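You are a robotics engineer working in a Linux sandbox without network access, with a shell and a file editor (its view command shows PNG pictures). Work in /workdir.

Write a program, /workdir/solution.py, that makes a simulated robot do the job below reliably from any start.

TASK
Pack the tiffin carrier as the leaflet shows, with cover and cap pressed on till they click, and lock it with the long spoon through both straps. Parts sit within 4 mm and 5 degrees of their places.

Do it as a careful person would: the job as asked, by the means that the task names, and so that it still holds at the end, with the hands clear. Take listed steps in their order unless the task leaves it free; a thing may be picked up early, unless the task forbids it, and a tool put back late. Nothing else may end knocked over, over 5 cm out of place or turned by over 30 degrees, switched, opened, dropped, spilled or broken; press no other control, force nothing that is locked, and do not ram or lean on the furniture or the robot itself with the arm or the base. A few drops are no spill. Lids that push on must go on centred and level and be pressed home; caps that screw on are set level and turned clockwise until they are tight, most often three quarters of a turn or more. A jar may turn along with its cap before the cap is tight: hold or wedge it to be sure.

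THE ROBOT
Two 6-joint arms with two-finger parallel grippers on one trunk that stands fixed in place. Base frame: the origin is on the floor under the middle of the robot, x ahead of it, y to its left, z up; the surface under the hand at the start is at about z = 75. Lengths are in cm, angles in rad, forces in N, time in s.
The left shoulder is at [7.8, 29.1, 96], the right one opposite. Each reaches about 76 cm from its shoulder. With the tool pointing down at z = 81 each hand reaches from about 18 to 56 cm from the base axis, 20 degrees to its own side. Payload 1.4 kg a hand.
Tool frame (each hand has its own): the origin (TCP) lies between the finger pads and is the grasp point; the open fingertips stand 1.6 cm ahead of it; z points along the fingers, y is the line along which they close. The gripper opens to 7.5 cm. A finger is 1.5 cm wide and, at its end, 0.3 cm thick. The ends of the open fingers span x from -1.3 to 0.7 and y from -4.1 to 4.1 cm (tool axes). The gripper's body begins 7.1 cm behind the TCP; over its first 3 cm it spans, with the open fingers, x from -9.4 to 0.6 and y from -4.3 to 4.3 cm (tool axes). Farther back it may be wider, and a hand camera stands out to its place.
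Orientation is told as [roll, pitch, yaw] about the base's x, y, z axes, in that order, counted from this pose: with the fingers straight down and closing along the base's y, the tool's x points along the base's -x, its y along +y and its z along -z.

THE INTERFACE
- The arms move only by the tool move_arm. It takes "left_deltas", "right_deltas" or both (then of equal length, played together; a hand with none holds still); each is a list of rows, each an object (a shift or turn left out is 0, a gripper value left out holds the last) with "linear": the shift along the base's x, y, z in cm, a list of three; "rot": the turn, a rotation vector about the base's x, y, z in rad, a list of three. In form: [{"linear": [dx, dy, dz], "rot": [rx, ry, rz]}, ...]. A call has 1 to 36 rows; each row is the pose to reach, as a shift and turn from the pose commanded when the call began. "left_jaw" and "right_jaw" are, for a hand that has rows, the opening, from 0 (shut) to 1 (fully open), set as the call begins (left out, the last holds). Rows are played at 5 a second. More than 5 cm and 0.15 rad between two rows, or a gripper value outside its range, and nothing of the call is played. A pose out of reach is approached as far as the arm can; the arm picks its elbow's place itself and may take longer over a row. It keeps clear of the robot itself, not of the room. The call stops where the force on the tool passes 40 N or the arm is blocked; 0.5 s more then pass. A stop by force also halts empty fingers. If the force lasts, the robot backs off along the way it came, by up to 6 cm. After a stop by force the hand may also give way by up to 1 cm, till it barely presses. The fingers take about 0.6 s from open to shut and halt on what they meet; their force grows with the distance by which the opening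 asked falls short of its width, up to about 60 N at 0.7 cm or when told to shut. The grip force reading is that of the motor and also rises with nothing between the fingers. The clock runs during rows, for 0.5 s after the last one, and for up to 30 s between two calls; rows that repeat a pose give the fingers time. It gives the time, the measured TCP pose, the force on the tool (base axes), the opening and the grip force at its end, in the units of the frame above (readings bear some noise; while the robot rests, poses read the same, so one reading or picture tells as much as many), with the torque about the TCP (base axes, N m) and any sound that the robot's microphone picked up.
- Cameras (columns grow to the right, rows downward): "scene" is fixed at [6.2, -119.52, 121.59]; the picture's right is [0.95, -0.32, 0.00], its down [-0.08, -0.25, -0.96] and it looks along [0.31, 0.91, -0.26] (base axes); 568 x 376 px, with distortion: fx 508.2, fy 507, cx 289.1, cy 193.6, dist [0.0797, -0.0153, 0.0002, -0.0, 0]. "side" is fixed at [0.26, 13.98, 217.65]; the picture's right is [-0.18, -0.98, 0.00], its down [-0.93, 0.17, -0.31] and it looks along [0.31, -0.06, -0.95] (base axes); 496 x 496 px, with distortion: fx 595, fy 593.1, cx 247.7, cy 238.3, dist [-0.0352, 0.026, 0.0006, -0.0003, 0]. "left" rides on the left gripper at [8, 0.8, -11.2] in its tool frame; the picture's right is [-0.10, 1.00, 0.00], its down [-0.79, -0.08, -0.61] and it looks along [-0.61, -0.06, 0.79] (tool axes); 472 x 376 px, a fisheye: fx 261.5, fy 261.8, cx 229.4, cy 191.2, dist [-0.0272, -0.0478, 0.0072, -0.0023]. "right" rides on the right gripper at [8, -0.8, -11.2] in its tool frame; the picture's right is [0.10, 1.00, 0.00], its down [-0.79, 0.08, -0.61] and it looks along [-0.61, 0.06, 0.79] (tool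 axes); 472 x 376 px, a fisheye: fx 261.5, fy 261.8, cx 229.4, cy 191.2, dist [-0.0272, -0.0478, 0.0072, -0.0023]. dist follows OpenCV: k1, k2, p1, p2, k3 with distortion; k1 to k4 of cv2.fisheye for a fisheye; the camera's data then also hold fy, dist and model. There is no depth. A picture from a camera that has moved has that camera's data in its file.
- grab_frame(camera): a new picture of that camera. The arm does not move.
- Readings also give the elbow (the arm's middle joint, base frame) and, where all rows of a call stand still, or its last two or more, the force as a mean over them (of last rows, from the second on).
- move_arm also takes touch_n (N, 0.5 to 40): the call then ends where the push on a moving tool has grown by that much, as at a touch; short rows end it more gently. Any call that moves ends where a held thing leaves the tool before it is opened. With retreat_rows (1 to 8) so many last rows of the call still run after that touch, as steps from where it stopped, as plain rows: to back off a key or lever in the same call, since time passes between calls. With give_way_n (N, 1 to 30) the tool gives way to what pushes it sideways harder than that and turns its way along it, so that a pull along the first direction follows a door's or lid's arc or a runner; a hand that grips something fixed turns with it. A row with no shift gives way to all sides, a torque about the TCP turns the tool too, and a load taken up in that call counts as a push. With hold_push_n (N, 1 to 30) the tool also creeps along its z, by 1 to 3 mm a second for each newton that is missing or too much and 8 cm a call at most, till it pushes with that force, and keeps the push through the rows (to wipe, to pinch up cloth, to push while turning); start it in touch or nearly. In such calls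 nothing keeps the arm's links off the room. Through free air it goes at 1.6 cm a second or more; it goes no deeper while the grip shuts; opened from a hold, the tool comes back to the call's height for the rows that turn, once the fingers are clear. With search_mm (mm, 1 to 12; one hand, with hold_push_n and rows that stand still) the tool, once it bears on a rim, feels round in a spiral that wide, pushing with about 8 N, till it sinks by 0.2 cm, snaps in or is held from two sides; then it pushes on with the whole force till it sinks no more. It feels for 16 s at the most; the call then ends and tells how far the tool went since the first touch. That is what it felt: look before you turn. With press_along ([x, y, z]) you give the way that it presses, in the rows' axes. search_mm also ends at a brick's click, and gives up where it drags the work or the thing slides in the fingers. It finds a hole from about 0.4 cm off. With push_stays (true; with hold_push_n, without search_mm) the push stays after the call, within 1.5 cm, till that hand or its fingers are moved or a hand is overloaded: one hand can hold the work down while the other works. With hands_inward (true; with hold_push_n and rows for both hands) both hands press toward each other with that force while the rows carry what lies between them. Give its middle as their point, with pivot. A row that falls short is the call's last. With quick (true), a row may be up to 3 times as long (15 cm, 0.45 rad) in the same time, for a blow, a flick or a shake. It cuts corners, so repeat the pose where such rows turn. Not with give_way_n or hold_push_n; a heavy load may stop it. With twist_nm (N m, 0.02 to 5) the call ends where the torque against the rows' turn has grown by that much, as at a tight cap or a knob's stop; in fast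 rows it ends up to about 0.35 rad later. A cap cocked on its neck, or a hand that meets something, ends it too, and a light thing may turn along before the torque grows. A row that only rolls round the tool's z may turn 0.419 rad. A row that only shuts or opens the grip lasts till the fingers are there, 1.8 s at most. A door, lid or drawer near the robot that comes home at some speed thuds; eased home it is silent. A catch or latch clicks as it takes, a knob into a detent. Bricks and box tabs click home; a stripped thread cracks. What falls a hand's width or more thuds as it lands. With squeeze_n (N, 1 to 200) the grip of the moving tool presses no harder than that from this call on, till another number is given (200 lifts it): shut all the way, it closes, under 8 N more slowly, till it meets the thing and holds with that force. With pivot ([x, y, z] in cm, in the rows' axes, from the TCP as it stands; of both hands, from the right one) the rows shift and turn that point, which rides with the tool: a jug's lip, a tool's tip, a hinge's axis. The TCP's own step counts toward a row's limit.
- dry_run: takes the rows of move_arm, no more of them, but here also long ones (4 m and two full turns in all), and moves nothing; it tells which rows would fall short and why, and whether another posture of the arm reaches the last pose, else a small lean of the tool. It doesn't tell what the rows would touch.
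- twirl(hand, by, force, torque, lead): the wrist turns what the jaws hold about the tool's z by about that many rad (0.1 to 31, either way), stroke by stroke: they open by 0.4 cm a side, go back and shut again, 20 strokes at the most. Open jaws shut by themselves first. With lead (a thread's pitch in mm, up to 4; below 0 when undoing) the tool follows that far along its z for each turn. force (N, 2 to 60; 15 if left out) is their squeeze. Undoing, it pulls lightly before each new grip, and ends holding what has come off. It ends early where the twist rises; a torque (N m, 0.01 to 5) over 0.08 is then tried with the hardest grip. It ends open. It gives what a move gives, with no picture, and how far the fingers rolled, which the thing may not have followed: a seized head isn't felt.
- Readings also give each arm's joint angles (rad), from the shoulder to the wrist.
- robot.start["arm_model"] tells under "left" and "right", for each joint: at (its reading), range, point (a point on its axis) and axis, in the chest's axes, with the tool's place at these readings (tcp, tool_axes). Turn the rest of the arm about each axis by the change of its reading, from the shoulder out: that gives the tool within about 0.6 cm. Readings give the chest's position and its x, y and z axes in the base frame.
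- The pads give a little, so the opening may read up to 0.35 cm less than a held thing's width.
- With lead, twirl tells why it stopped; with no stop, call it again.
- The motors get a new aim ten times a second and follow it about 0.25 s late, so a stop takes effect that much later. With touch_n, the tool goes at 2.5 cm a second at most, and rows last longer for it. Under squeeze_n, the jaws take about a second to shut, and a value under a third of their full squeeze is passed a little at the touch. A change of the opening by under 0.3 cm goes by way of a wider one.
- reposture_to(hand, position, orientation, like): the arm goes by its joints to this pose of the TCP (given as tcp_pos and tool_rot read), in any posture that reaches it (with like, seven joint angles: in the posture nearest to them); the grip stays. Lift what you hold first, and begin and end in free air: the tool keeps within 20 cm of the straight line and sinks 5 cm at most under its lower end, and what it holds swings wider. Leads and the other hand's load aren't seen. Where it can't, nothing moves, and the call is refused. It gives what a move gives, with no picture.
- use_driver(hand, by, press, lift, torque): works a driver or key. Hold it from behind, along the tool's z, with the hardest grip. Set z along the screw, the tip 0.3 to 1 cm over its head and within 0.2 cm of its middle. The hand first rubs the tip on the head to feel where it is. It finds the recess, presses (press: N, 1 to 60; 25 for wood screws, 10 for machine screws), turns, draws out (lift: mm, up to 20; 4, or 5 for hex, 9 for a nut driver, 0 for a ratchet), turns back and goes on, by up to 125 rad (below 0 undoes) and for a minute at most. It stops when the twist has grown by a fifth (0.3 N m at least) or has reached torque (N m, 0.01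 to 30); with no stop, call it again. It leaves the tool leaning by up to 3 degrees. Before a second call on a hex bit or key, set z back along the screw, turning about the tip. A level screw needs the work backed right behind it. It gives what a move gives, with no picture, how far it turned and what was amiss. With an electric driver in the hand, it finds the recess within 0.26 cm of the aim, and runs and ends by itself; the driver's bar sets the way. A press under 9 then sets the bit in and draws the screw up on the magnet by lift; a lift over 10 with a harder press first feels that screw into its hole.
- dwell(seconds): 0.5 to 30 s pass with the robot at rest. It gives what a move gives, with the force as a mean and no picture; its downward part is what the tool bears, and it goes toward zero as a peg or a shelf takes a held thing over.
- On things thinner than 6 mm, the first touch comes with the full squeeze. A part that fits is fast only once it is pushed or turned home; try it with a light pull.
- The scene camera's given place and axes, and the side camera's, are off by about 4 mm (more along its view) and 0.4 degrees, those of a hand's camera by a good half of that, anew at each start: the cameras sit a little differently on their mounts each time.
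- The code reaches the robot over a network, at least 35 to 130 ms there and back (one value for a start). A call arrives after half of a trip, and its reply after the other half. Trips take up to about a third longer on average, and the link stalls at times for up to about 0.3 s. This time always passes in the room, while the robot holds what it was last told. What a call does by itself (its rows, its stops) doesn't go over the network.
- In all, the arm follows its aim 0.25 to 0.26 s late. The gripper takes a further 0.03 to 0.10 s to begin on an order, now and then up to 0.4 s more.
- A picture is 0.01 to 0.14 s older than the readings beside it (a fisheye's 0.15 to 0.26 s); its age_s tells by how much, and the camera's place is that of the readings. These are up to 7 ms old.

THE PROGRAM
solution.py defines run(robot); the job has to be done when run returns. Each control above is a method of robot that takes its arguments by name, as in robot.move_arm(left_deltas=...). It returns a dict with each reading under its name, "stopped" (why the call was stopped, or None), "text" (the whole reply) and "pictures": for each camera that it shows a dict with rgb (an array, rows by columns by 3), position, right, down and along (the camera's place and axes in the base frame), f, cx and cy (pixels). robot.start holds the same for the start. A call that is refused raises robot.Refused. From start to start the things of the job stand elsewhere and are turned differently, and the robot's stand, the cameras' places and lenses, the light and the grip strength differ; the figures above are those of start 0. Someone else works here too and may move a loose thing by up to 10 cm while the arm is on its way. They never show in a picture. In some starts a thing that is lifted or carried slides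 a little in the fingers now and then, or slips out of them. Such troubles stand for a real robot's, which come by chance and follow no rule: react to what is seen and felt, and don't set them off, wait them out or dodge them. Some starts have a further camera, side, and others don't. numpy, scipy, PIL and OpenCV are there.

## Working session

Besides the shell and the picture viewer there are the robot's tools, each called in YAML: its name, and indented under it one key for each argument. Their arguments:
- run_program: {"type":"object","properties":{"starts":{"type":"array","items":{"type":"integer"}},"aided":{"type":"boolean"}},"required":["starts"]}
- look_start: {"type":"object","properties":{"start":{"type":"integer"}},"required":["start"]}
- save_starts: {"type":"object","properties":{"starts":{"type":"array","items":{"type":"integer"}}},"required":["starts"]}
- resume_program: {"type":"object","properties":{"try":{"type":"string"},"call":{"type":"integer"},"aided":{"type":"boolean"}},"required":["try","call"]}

Start 0 reads:
time_s: 0.0
left_tcp_pos: [29.32, 15.86, 102.13]
left_tool_rot: [0.0, 0.007, -0.002]
left_force: [-0.4, 0.3, 0.8]
left_ft_torque: [-0.03, 0.0, 0.01]
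left_opening: 7.52
left_grasp_force: 0.1
left_joint angles: [0.469, 0.166, 0.0, 1.482, 1.499, 1.569, 0.468]
left_elbow: [11.69, 27.1, 121.99]
right_tcp_pos: [27.0, -4.98, 100.55]
right_tool_rot: [-0.004, -0.007, 0.005]
right_force: [0.3, 0.3, -0.1]
right_ft_torque: [-0.02, 0.01, 0.0]
right_opening: 7.52
right_grasp_force: 0.1
right_joint angles: [0.782, 0.333, 0.0, 1.332, 1.473, 1.578, 0.777]
right_elbow: [13.49, -22.5, 120.99]
chest position: [0.0, 0.01, 96.0]
chest axes: [[1.0, 0.0, 0.0], [0.0, 1.0, 0.0], [0.0, 0.0, 1.0]]
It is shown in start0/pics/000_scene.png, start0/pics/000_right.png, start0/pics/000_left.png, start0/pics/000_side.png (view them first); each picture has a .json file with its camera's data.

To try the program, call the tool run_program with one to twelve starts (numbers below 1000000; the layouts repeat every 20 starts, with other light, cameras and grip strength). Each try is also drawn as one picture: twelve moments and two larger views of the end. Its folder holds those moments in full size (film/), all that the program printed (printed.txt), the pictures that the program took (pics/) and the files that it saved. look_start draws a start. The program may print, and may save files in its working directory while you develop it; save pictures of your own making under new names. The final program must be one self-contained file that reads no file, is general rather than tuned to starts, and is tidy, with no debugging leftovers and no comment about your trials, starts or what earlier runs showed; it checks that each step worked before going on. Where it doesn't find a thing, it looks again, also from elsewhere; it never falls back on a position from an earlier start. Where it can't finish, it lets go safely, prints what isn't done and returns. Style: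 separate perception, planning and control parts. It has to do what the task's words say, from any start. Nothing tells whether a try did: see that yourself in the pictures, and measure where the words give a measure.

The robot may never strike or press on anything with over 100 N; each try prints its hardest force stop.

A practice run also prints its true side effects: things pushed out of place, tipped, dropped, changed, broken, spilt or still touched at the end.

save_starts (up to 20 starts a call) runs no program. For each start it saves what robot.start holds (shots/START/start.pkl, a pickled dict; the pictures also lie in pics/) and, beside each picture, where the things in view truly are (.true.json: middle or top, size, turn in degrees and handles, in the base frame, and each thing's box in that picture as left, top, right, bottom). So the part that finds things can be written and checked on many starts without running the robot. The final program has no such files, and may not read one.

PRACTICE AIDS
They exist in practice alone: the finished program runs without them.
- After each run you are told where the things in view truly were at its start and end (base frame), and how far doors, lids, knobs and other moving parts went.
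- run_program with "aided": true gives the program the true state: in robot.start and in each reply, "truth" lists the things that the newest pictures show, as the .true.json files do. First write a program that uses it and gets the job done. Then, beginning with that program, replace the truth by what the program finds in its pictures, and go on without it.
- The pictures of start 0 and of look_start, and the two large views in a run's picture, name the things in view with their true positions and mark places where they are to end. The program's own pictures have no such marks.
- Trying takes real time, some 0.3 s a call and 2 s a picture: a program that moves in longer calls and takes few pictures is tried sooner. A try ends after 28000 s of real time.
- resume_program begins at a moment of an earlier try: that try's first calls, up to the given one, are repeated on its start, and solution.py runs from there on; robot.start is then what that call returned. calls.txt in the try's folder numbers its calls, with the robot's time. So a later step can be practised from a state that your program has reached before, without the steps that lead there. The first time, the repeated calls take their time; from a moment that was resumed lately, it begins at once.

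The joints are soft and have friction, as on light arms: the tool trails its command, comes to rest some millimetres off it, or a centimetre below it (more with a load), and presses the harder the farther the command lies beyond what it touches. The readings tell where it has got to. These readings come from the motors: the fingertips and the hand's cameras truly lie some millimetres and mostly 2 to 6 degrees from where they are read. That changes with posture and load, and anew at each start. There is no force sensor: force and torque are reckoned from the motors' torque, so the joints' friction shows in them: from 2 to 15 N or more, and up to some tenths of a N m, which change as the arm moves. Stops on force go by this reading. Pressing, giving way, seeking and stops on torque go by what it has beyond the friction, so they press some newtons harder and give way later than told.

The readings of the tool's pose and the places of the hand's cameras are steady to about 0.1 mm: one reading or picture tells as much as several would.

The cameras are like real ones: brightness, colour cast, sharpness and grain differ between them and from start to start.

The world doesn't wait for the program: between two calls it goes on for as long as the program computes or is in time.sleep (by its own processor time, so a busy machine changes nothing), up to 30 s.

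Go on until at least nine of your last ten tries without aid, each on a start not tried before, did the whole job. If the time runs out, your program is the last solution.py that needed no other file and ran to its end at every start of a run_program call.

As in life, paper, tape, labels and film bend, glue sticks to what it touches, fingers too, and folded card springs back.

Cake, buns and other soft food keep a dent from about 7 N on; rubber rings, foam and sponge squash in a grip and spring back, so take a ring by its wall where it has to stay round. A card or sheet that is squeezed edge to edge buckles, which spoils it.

```bash
cd /workdir; ls -laR . | head -60; cat start0/pics/*.json; nproc; free -g; python3 -c "import cv2,numpy,scipy;print(cv2.__version__,numpy.__version__,scipy.__version__)"; pip list 2>/dev/null
```

```text
.:
total 16
drwxr-xr-x  4 agent agent 4096 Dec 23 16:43 .
drwxr-xr-x 22 root  root  4096 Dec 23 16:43 ..
drwxr-xr-x  2 agent agent 4096 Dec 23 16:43 pics
drwxr-xr-x  3 agent agent 4096 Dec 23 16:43 start0

./pics:
total 8
drwxr-xr-x 2 agent agent 4096 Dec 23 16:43 .
drwxr-xr-x 4 agent agent 4096 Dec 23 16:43 ..

./start0:
total 12
drwxr-xr-x 3 agent agent 4096 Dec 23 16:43 .
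drwxr-xr-x 4 agent agent 4096 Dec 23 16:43 ..
drwxr-xr-x 2 agent agent 4096 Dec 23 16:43 pics

./start0/pics:
total 1192
drwxr-xr-x 2 agent agent   4096 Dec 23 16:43 .
drwxr-xr-x 3 agent agent   4096 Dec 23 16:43 ..
-rw-r--r-- 1 agent agent    271 Jan  1  1970 000_left.json
-rw-r--r-- 1 agent agent 253281 Jan  1  1970 000_left.png
-rw-r--r-- 1 agent agent    274 Jan  1  1970 000_right.json
-rw-r--r-- 1 agent agent 295972 Jan  1  1970 000_right.png
-rw-r--r-- 1 agent agent    272 Jan  1  1970 000_scene.json
-rw-r--r-- 1 agent agent 276467 Jan  1  1970 000_scene.png
-rw-r--r-- 1 agent agent    270 Jan  1  1970 000_side.json
-rw-r--r-- 1 agent agent 363426 Jan  1  1970 000_side.png
{"position": [21.4, 16.6, 113.43], "right": [0.1001, 0.995, -0.0009], "down": [0.7911, -0.079, 0.6066], "along": [0.6034, -0.0615, -0.795], "f": 261.5, "cx": 229.4, "cy": 191.2, "fy": 261.8, "dist": [-0.0272, -0.0478, 0.0072, -0.0023], "model": "fisheye", "age_s": 0.185}{"position": [18.94, -5.7, 111.67], "right": [-0.1029, 0.9947, -0.0044], "down": [0.7822, 0.0837, 0.6174], "along": [0.6144, 0.0602, -0.7866], "f": 261.5, "cx": 229.4, "cy": 191.2, "fy": 261.8, "dist": [-0.0272, -0.0478, 0.0072, -0.0023], "model": "fisheye", "age_s": 0.201}{"position": [6.2, -119.52, 121.59], "right": [0.9485, -0.3167, 0.0], "down": [-0.0835, -0.2502, -0.9646], "along": [0.3055, 0.9149, -0.2638], "f": 508.2, "cx": 289.1, "cy": 193.6, "fy": 507.0, "dist": [0.0797, -0.0153, 0.0002, -0.0, 0], "model": "radial", "age_s": 0.116}{"position": [0.26, 13.98, 217.65], "right": [-0.18, -0.9837, 0.0], "down": [-0.9348, 0.171, -0.3112], "along": [0.3061, -0.056, -0.9504], "f": 595.0, "cx": 247.7, "cy": 238.3, "fy": 593.1, "dist": [-0.0352, 0.026, 0.0006, -0.0003, 0], "model": "radial", "age_s": 0.106}2
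               total        used        free      shared  buff/cache   available
Mem:               3           0           3           0           0           3
Swap:              0           0           0
4.12.0 2.3.5 1.16.1
```

View /workdir/start0/pics/000_scene.png

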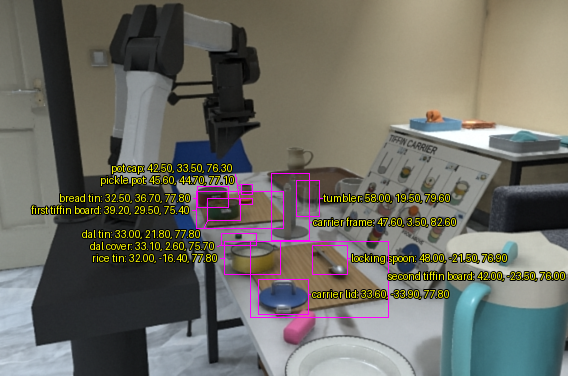

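View /workdir/start0/pics/000_side.png

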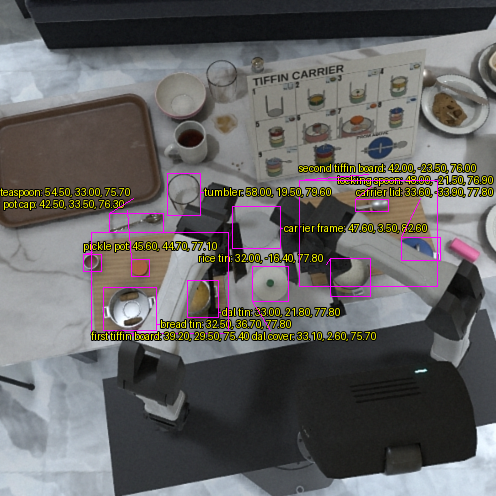

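View /workdir/start0/pics/000_left.png

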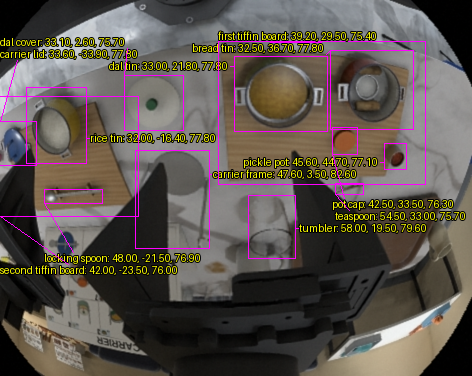

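View /workdir/start0/pics/000_right.png

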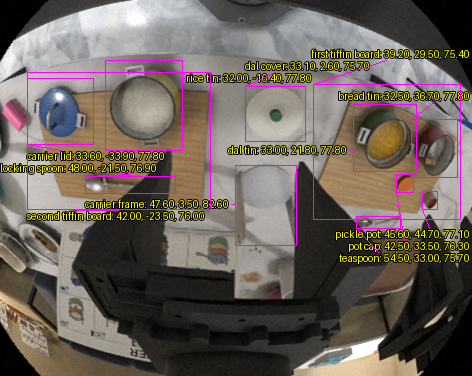

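save_starts:
  starts: [0,1,2,3,4,5,6,7,8,9,10,11,12,13,14,15,16,17,18,19]

```text
shots/0: start.pkl, pics/000_scene.true.json, pics/000_right.true.json, pics/000_left.true.json, pics/000_side.true.json
shots/1: start.pkl, pics/000_scene.true.json, pics/000_right.true.json, pics/000_left.true.json, pics/000_side.true.json
shots/2: start.pkl, pics/000_scene.true.json, pics/000_right.true.json, pics/000_left.true.json, pics/000_side.true.json
shots/3: start.pkl, pics/000_scene.true.json, pics/000_right.true.json, pics/000_left.true.json, pics/000_side.true.json
shots/4: start.pkl, pics/000_scene.true.json, pics/000_right.true.json, pics/000_left.true.json, pics/000_side.true.json
shots/5: start.pkl, pics/000_scene.true.json, pics/000_right.true.json, pics/000_left.true.json, pics/000_side.true.json
shots/6: start.pkl, pics/000_scene.true.json, pics/000_right.true.json, pics/000_left.true.json, pics/000_side.true.json
shots/7: start.pkl, pics/000_scene.true.json, pics/000_right.true.json, pics/000_left.true.json, pics/000_side.true.json
shots/8: start.pkl, pics/000_scene.true.json, pics/000_right.true.json, pics/000_left.true.json, pics/000_side.true.json
shots/9: start.pkl, pics/000_scene.true.json, pics/000_right.true.json, pics/000_left.true.json, pics/000_side.true.json
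shots/10: start.pkl, pics/000_scene.true.json, pics/000_right.true.json, pics/000_left.true.json, pics/000_side.true.json
shots/11: start.pkl, pics/000_scene.true.json, pics/000_right.true.json, pics/000_left.true.json, pics/000_side.true.json
shots/12: start.pkl, pics/000_scene.true.json, pics/000_right.true.json, pics/000_left.true.json, pics/000_side.true.json
shots/13: start.pkl, pics/000_scene.true.json, pics/000_right.true.json, pics/000_left.true.json, pics/000_side.true.json
shots/14: start.pkl, pics/000_scene.true.json, pics/000_right.true.json, pics/000_left.true.json, pics/000_side.true.json
shots/15: start.pkl, pics/000_scene.true.json, pics/000_right.true.json, pics/000_left.true.json, pics/000_side.true.json
shots/16: start.pkl, pics/000_scene.true.json, pics/000_right.true.json, pics/000_left.true.json, pics/000_side.true.json
shots/17: start.pkl, pics/000_scene.true.json, pics/000_right.true.json, pics/000_left.true.json, pics/000_side.true.json
shots/18: start.pkl, pics/000_scene.true.json, pics/000_right.true.json, pics/000_left.true.json, pics/000_side.true.json
shots/19: start.pkl, pics/000_scene.true.json, pics/000_right.true.json, pics/000_left.true.json, pics/000_side.true.json
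```

look_start:
  start: 1

```text
time_s: 0.0
left_tcp_pos: [26.74, 46.11, 98.29]
left_tool_rot: [0.007, -0.005, 0.004]
left_force: [0.2, -1.0, 0.4]
left_ft_torque: [-0.03, 0.0, -0.01]
left_opening: 7.5
left_grasp_force: 0.0
left_joint angles: [-0.569, 0.093, 0.0, 1.716, 1.326, 1.574, -0.565]
left_elbow: [9.8, 32.4, 122.32]
right_tcp_pos: [31.06, -11.95, 98.47]
right_tool_rot: [0.009, 0.002, 0.003]
right_force: [-0.4, -0.2, 0.4]
right_ft_torque: [-0.02, 0.0, 0.04]
right_opening: 7.5
right_grasp_force: 0.0
right_joint angles: [0.546, 0.279, 0.0, 1.489, 1.372, 1.562, 0.541]
right_elbow: [13.9, -25.18, 121.39]
chest position: [-0.01, 0.01, 95.99]
chest axes: [[1.0, -0.0002, 0.0], [0.0002, 1.0, 0.0], [0.0, 0.0, 1.0]]
pictures: runs/002_start1/pics/000_scene.png, runs/002_start1/pics/000_right.png, runs/002_start1/pics/000_left.png, runs/002_start1/pics/000_side.png
```

```bash
cd /workdir; ls shots/0 shots/0/pics; python3 - <<'E'
import pickle,json
s=pickle.load(open('shots/0/start.pkl','rb'))
for k,v in s.items():
    if k=='pictures':
        for c,p in v.items(): print(c,{a:(b if a!='rgb' else b.shape) for a,b in p.items()})
    else: print(k,v)
print(json.dumps(json.load(open('shots/0/pics/000_side.true.json'))))
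E
for i in $(seq 0 19); do ls shots/$i/pics | grep png | tr '\n' ' '; echo; done
```

```text
shots/0:
pics
start.pkl

shots/0/pics:
000_left.json
000_left.png
000_left.true.json
000_right.json
000_right.png
000_right.true.json
000_scene.json
000_scene.png
000_scene.true.json
000_side.json
000_side.png
000_side.true.json
stopped None
text time_s: 0.0
left_tcp_pos: [29.32, 15.86, 102.13]
left_tool_rot: [0.0, 0.007, -0.002]
left_force: [-0.4, 0.3, 0.8]
left_ft_torque: [-0.03, 0.0, 0.01]
left_opening: 7.52
left_grasp_force: 0.1
left_joint angles: [0.469, 0.166, 0.0, 1.482, 1.499, 1.569, 0.468]
left_elbow: [11.69, 27.1, 121.99]
right_tcp_pos: [27.0, -4.98, 100.55]
right_tool_rot: [-0.004, -0.007, 0.005]
right_force: [0.3, 0.3, -0.1]
right_ft_torque: [-0.02, 0.01, 0.0]
right_opening: 7.52
right_grasp_force: 0.1
right_joint angles: [0.782, 0.333, 0.0, 1.332, 1.473, 1.578, 0.777]
right_elbow: [13.49, -22.5, 120.99]
chest position: [0.0, 0.01, 96.0]
chest axes: [[1.0, 0.0, 0.0], [0.0, 1.0, 0.0], [0.0, 0.0, 1.0]]
time_s 0.0
left_tcp_pos [29.32, 15.86, 102.13]
left_tool_rot [0.0, 0.007, -0.002]
left_force [-0.4, 0.3, 0.8]
left_ft_torque [-0.03, 0.0, 0.01]
left_opening 7.52
left_grasp_force 0.1
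left_joint angles [0.469, 0.166, 0.0, 1.482, 1.499, 1.569, 0.468]
left_elbow [11.69, 27.1, 121.99]
right_tcp_pos [27.0, -4.98, 100.55]
right_tool_rot [-0.004, -0.007, 0.005]
right_force [0.3, 0.3, -0.1]
right_ft_torque [-0.02, 0.01, 0.0]
right_opening 7.52
right_grasp_force 0.1
right_joint angles [0.782, 0.333, 0.0, 1.332, 1.473, 1.578, 0.777]
right_elbow [13.49, -22.5, 120.99]
chest position [0.0, 0.01, 96.0]
chest axes [[1.0, 0.0, 0.0], [0.0, 1.0, 0.0], [0.0, 0.0, 1.0]]
scene {'position': array([   6.2 , -119.52,  121.59]), 'right': array([ 0.9485, -0.3167,  0.    ]), 'down': array([-0.0835, -0.2502, -0.9646]), 'along': array([ 0.3055,  0.9149, -0.2638]), 'f': 508.2, 'cx': 289.1, 'cy': 193.6, 'fy': 507.0, 'dist': array([ 0.0797, -0.0153,  0.0002, -0.    ,  0.    ]), 'model': 'radial', 'age_s': 0.116, 'rgb': (376, 568, 3)}
right {'position': array([ 18.94,  -5.7 , 111.67]), 'right': array([-0.1029,  0.9947, -0.0044]), 'down': array([0.7822, 0.0837, 0.6174]), 'along': array([ 0.6144,  0.0602, -0.7866]), 'f': 261.5, 'cx': 229.4, 'cy': 191.2, 'fy': 261.8, 'dist': array([-0.0272, -0.0478,  0.0072, -0.0023]), 'model': 'fisheye', 'age_s': 0.201, 'rgb': (376, 472, 3)}
left {'position': array([ 21.4 ,  16.6 , 113.43]), 'right': array([ 1.001e-01,  9.950e-01, -9.000e-04]), 'down': array([ 0.7911, -0.079 ,  0.6066]), 'along': array([ 0.6034, -0.0615, -0.795 ]), 'f': 261.5, 'cx': 229.4, 'cy': 191.2, 'fy': 261.8, 'dist': array([-0.0272, -0.0478,  0.0072, -0.0023]), 'model': 'fisheye', 'age_s': 0.185, 'rgb': (376, 472, 3)}
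side {'position': array([  0.26,  13.98, 217.65]), 'right': array([-0.18  , -0.9837,  0.    ]), 'down': array([-0.9348,  0.171 , -0.3112]), 'along': array([ 0.3061, -0.056 , -0.9504]), 'f': 595.0, 'cx': 247.7, 'cy': 238.3, 'fy': 593.1, 'dist': array([-0.0352,  0.026 ,  0.0006, -0.0003,  0.    ]), 'model': 'radial', 'age_s': 0.106, 'rgb': (496, 496, 3)}
arm_model {'left': {'at': [0.47037, 0.16633, 0.0, 1.48161, 1.49976, 1.56818, 0.4681], 'range': [[-2.58309, 3.01942], [-1.53589, 2.05949], [0.0, 0.0], [0.03491, 3.05433], [-1.53589, 1.53589], [0.03491, 3.10669], [-2.05949, 2.05949]], 'point': [[6.0, 30.0, -4.09], [7.78, 29.09, 0.0], [7.78, 29.09, 0.0], [11.68, 27.11, 26.04], [33.86, 15.83, 30.13], [37.35, 14.06, 22.71], [33.8, 15.85, 19.2]], 'axis': [[0.0, 0.0, -1.0], [0.4532, 0.8914, 0.0], [0.0, 0.0, 0.0], [0.4532, 0.8914, 0.0], [0.4532, 0.8914, 0.0], [0.8914, -0.4532, -0.0061], [0.0066, -0.0005, 1.0]], 'slides': [False, False, False, False, False, False, False], 'tcp': [29.32, 15.87, 6.13], 'tool_axes': [[-1.0, 0.0022, 0.0066], [0.0022, 1.0, 0.0004], [-0.0066, 0.0005, -1.0]]}, 'right': {'at': [0.78208, 0.33283, 0.0, 1.33238, 1.47306, 1.57813, 0.7765], 'range': [[-2.58309, 3.01942], [-1.53589, 2.05949], [0.0, 0.0], [0.03491, 3.05433], [-1.53589, 1.53589], [0.03491, 3.10669], [-2.05949, 2.05949]], 'point': [[6.0, -30.0, -4.09], [7.42, -28.59, 0.0], [7.42, -28.59, 0.0], [13.54, -22.51, 24.95], [31.24, -4.92, 28.62], [34.06, -2.12, 21.23], [31.29, -4.92, 17.69]], 'axis': [[0.0, 0.0, 1.0], [-0.7047, 0.7095, 0.0], [0.0, 0.0, 0.0], [-0.7047, 0.7095, 0.0], [-0.7047, 0.7095, 0.0], [-0.7095, -0.7047, -0.0035], [0.0076, -0.0027, -1.0]], 'slides': [False, False, False, False, False, False, False], 'tcp': [26.99, -4.98, 4.55], 'tool_axes': [[-1.0, -0.0055, -0.0076], [-0.0055, 1.0, -0.0028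], [0.0076, -0.0027, -1.0]]}}
{"time_s": 0.0, "things": [{"name": "carrier frame", "centre": [47.6, 3.5, 82.6], "size": [11.6, 10.0, 15.2], "yaw": -116.0, "tilt": 0, "foot_top_z": [75.0, 90.2], "box": [232, 206, 280, 248]}, {"name": "dal tin", "centre": [33.0, 21.8, 77.8], "size": [12.4, 9.6, 4.0], "yaw": -93.0, "tilt": 0, "foot_top_z": [75.8, 79.8], "box": [187, 280, 218, 317]}, {"name": "rice tin", "centre": [32.0, -16.4, 77.8], "size": [12.4, 9.6, 4.0], "yaw": -171.0, "tilt": 0, "foot_top_z": [75.8, 79.8], "box": [330, 258, 370, 296]}, {"name": "bread tin", "centre": [32.5, 36.7, 77.8], "size": [12.4, 9.6, 4.0], "yaw": 92.0, "tilt": 0, "foot_top_z": [75.8, 79.8], "box": [103, 287, 156, 330]}, {"name": "pickle pot", "centre": [45.6, 44.7, 77.1], "size": [3.6, 3.6, 2.6], "yaw": 26.0, "tilt": 0, "foot_top_z": [75.8, 78.4], "box": [83, 254, 101, 271]}, {"name": "carrier lid", "centre": [33.6, -33.9, 77.8], "size": [12.4, 9.6, 3.9], "yaw": 73.0, "tilt": 0, "foot_top_z": [75.8, 79.7], "box": [401, 237, 440, 260]}, {"name": "locking spoon", "centre": [48.0, -21.5, 76.9], "size": [17.9, 3.0, 0.7], "yaw": -90.0, "tilt": 0, "foot_top_z": [76.6, 77.3], "box": [355, 199, 388, 211]}, {"name": "dal cover", "centre": [33.1, 2.6, 75.7], "size": [8.9, 8.9, 1.4], "yaw": 23.0, "tilt": 0, "foot_top_z": [75.0, 76.4], "box": [252, 266, 288, 301]}, {"name": "pot cap", "centre": [42.5, 33.5, 76.3], "size": [4.2, 4.2, 1.0], "yaw": -20.0, "tilt": 0, "foot_top_z": [75.8, 76.8], "box": [131, 259, 149, 276]}, {"name": "first tiffin board", "centre": [39.2, 29.5, 75.4], "size": [32.0, 23.0, 0.8], "yaw": -93.0, "tilt": 0, "foot_top_z": [75.0, 75.8], "box": [91, 232, 228, 333]}, {"name": "second tiffin board", "centre": [42.0, -23.5, 76.0], "size": [32.0, 23.0, 2.0], "yaw": -90.0, "tilt": 0, "foot_top_z":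 [75.0, 77.0], "box": [299, 180, 437, 286]}, {"name": "tumbler", "centre": [58.0, 19.5, 79.6], "size": [8.0, 7.8, 9.2], "yaw": -90.0, "tilt": 0, "foot_top_z": [75.0, 84.2], "box": [167, 173, 200, 215]}, {"name": "teaspoon", "centre": [54.5, 33.0, 75.7], "size": [14.0, 2.9, 1.4], "yaw": -84.0, "tilt": 0, "foot_top_z": [75.0, 76.4], "handles": [[54.3, 34.9, 75.7]], "box": [109, 213, 163, 232]}]}
000_left.png 000_right.png 000_scene.png 000_side.png 
000_left.png 000_right.png 000_scene.png 000_side.png 
000_left.png 000_right.png 000_scene.png 000_side.png 
000_left.png 000_right.png 000_scene.png 000_side.png 
000_left.png 000_right.png 000_scene.png 000_side.png 
000_left.png 000_right.png 000_scene.png 000_side.png 
000_left.png 000_right.png 000_scene.png 000_side.png 
000_left.png 000_right.png 000_scene.png 000_side.png 
000_left.png 000_right.png 000_scene.png 000_side.png 
000_left.png 000_right.png 000_scene.png 000_side.png 
000_left.png 000_right.png 000_scene.png 000_side.png 
000_left.png 000_right.png 000_scene.png 000_side.png 
000_left.png 000_right.png 000_scene.png 000_side.png 
000_left.png 000_right.png 000_scene.png 000_side.png 
000_left.png 000_right.png 000_scene.png 000_side.png 
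000_left.png 000_right.png 000_scene.png 000_side.png 
000_left.png 000_right.png 000_scene.png 000_side.png 
000_left.png 000_right.png 000_scene.png 000_side.png 
000_left.png 000_right.png 000_scene.png 000_side.png 
000_left.png 000_right.png 000_scene.png 000_side.png 
```

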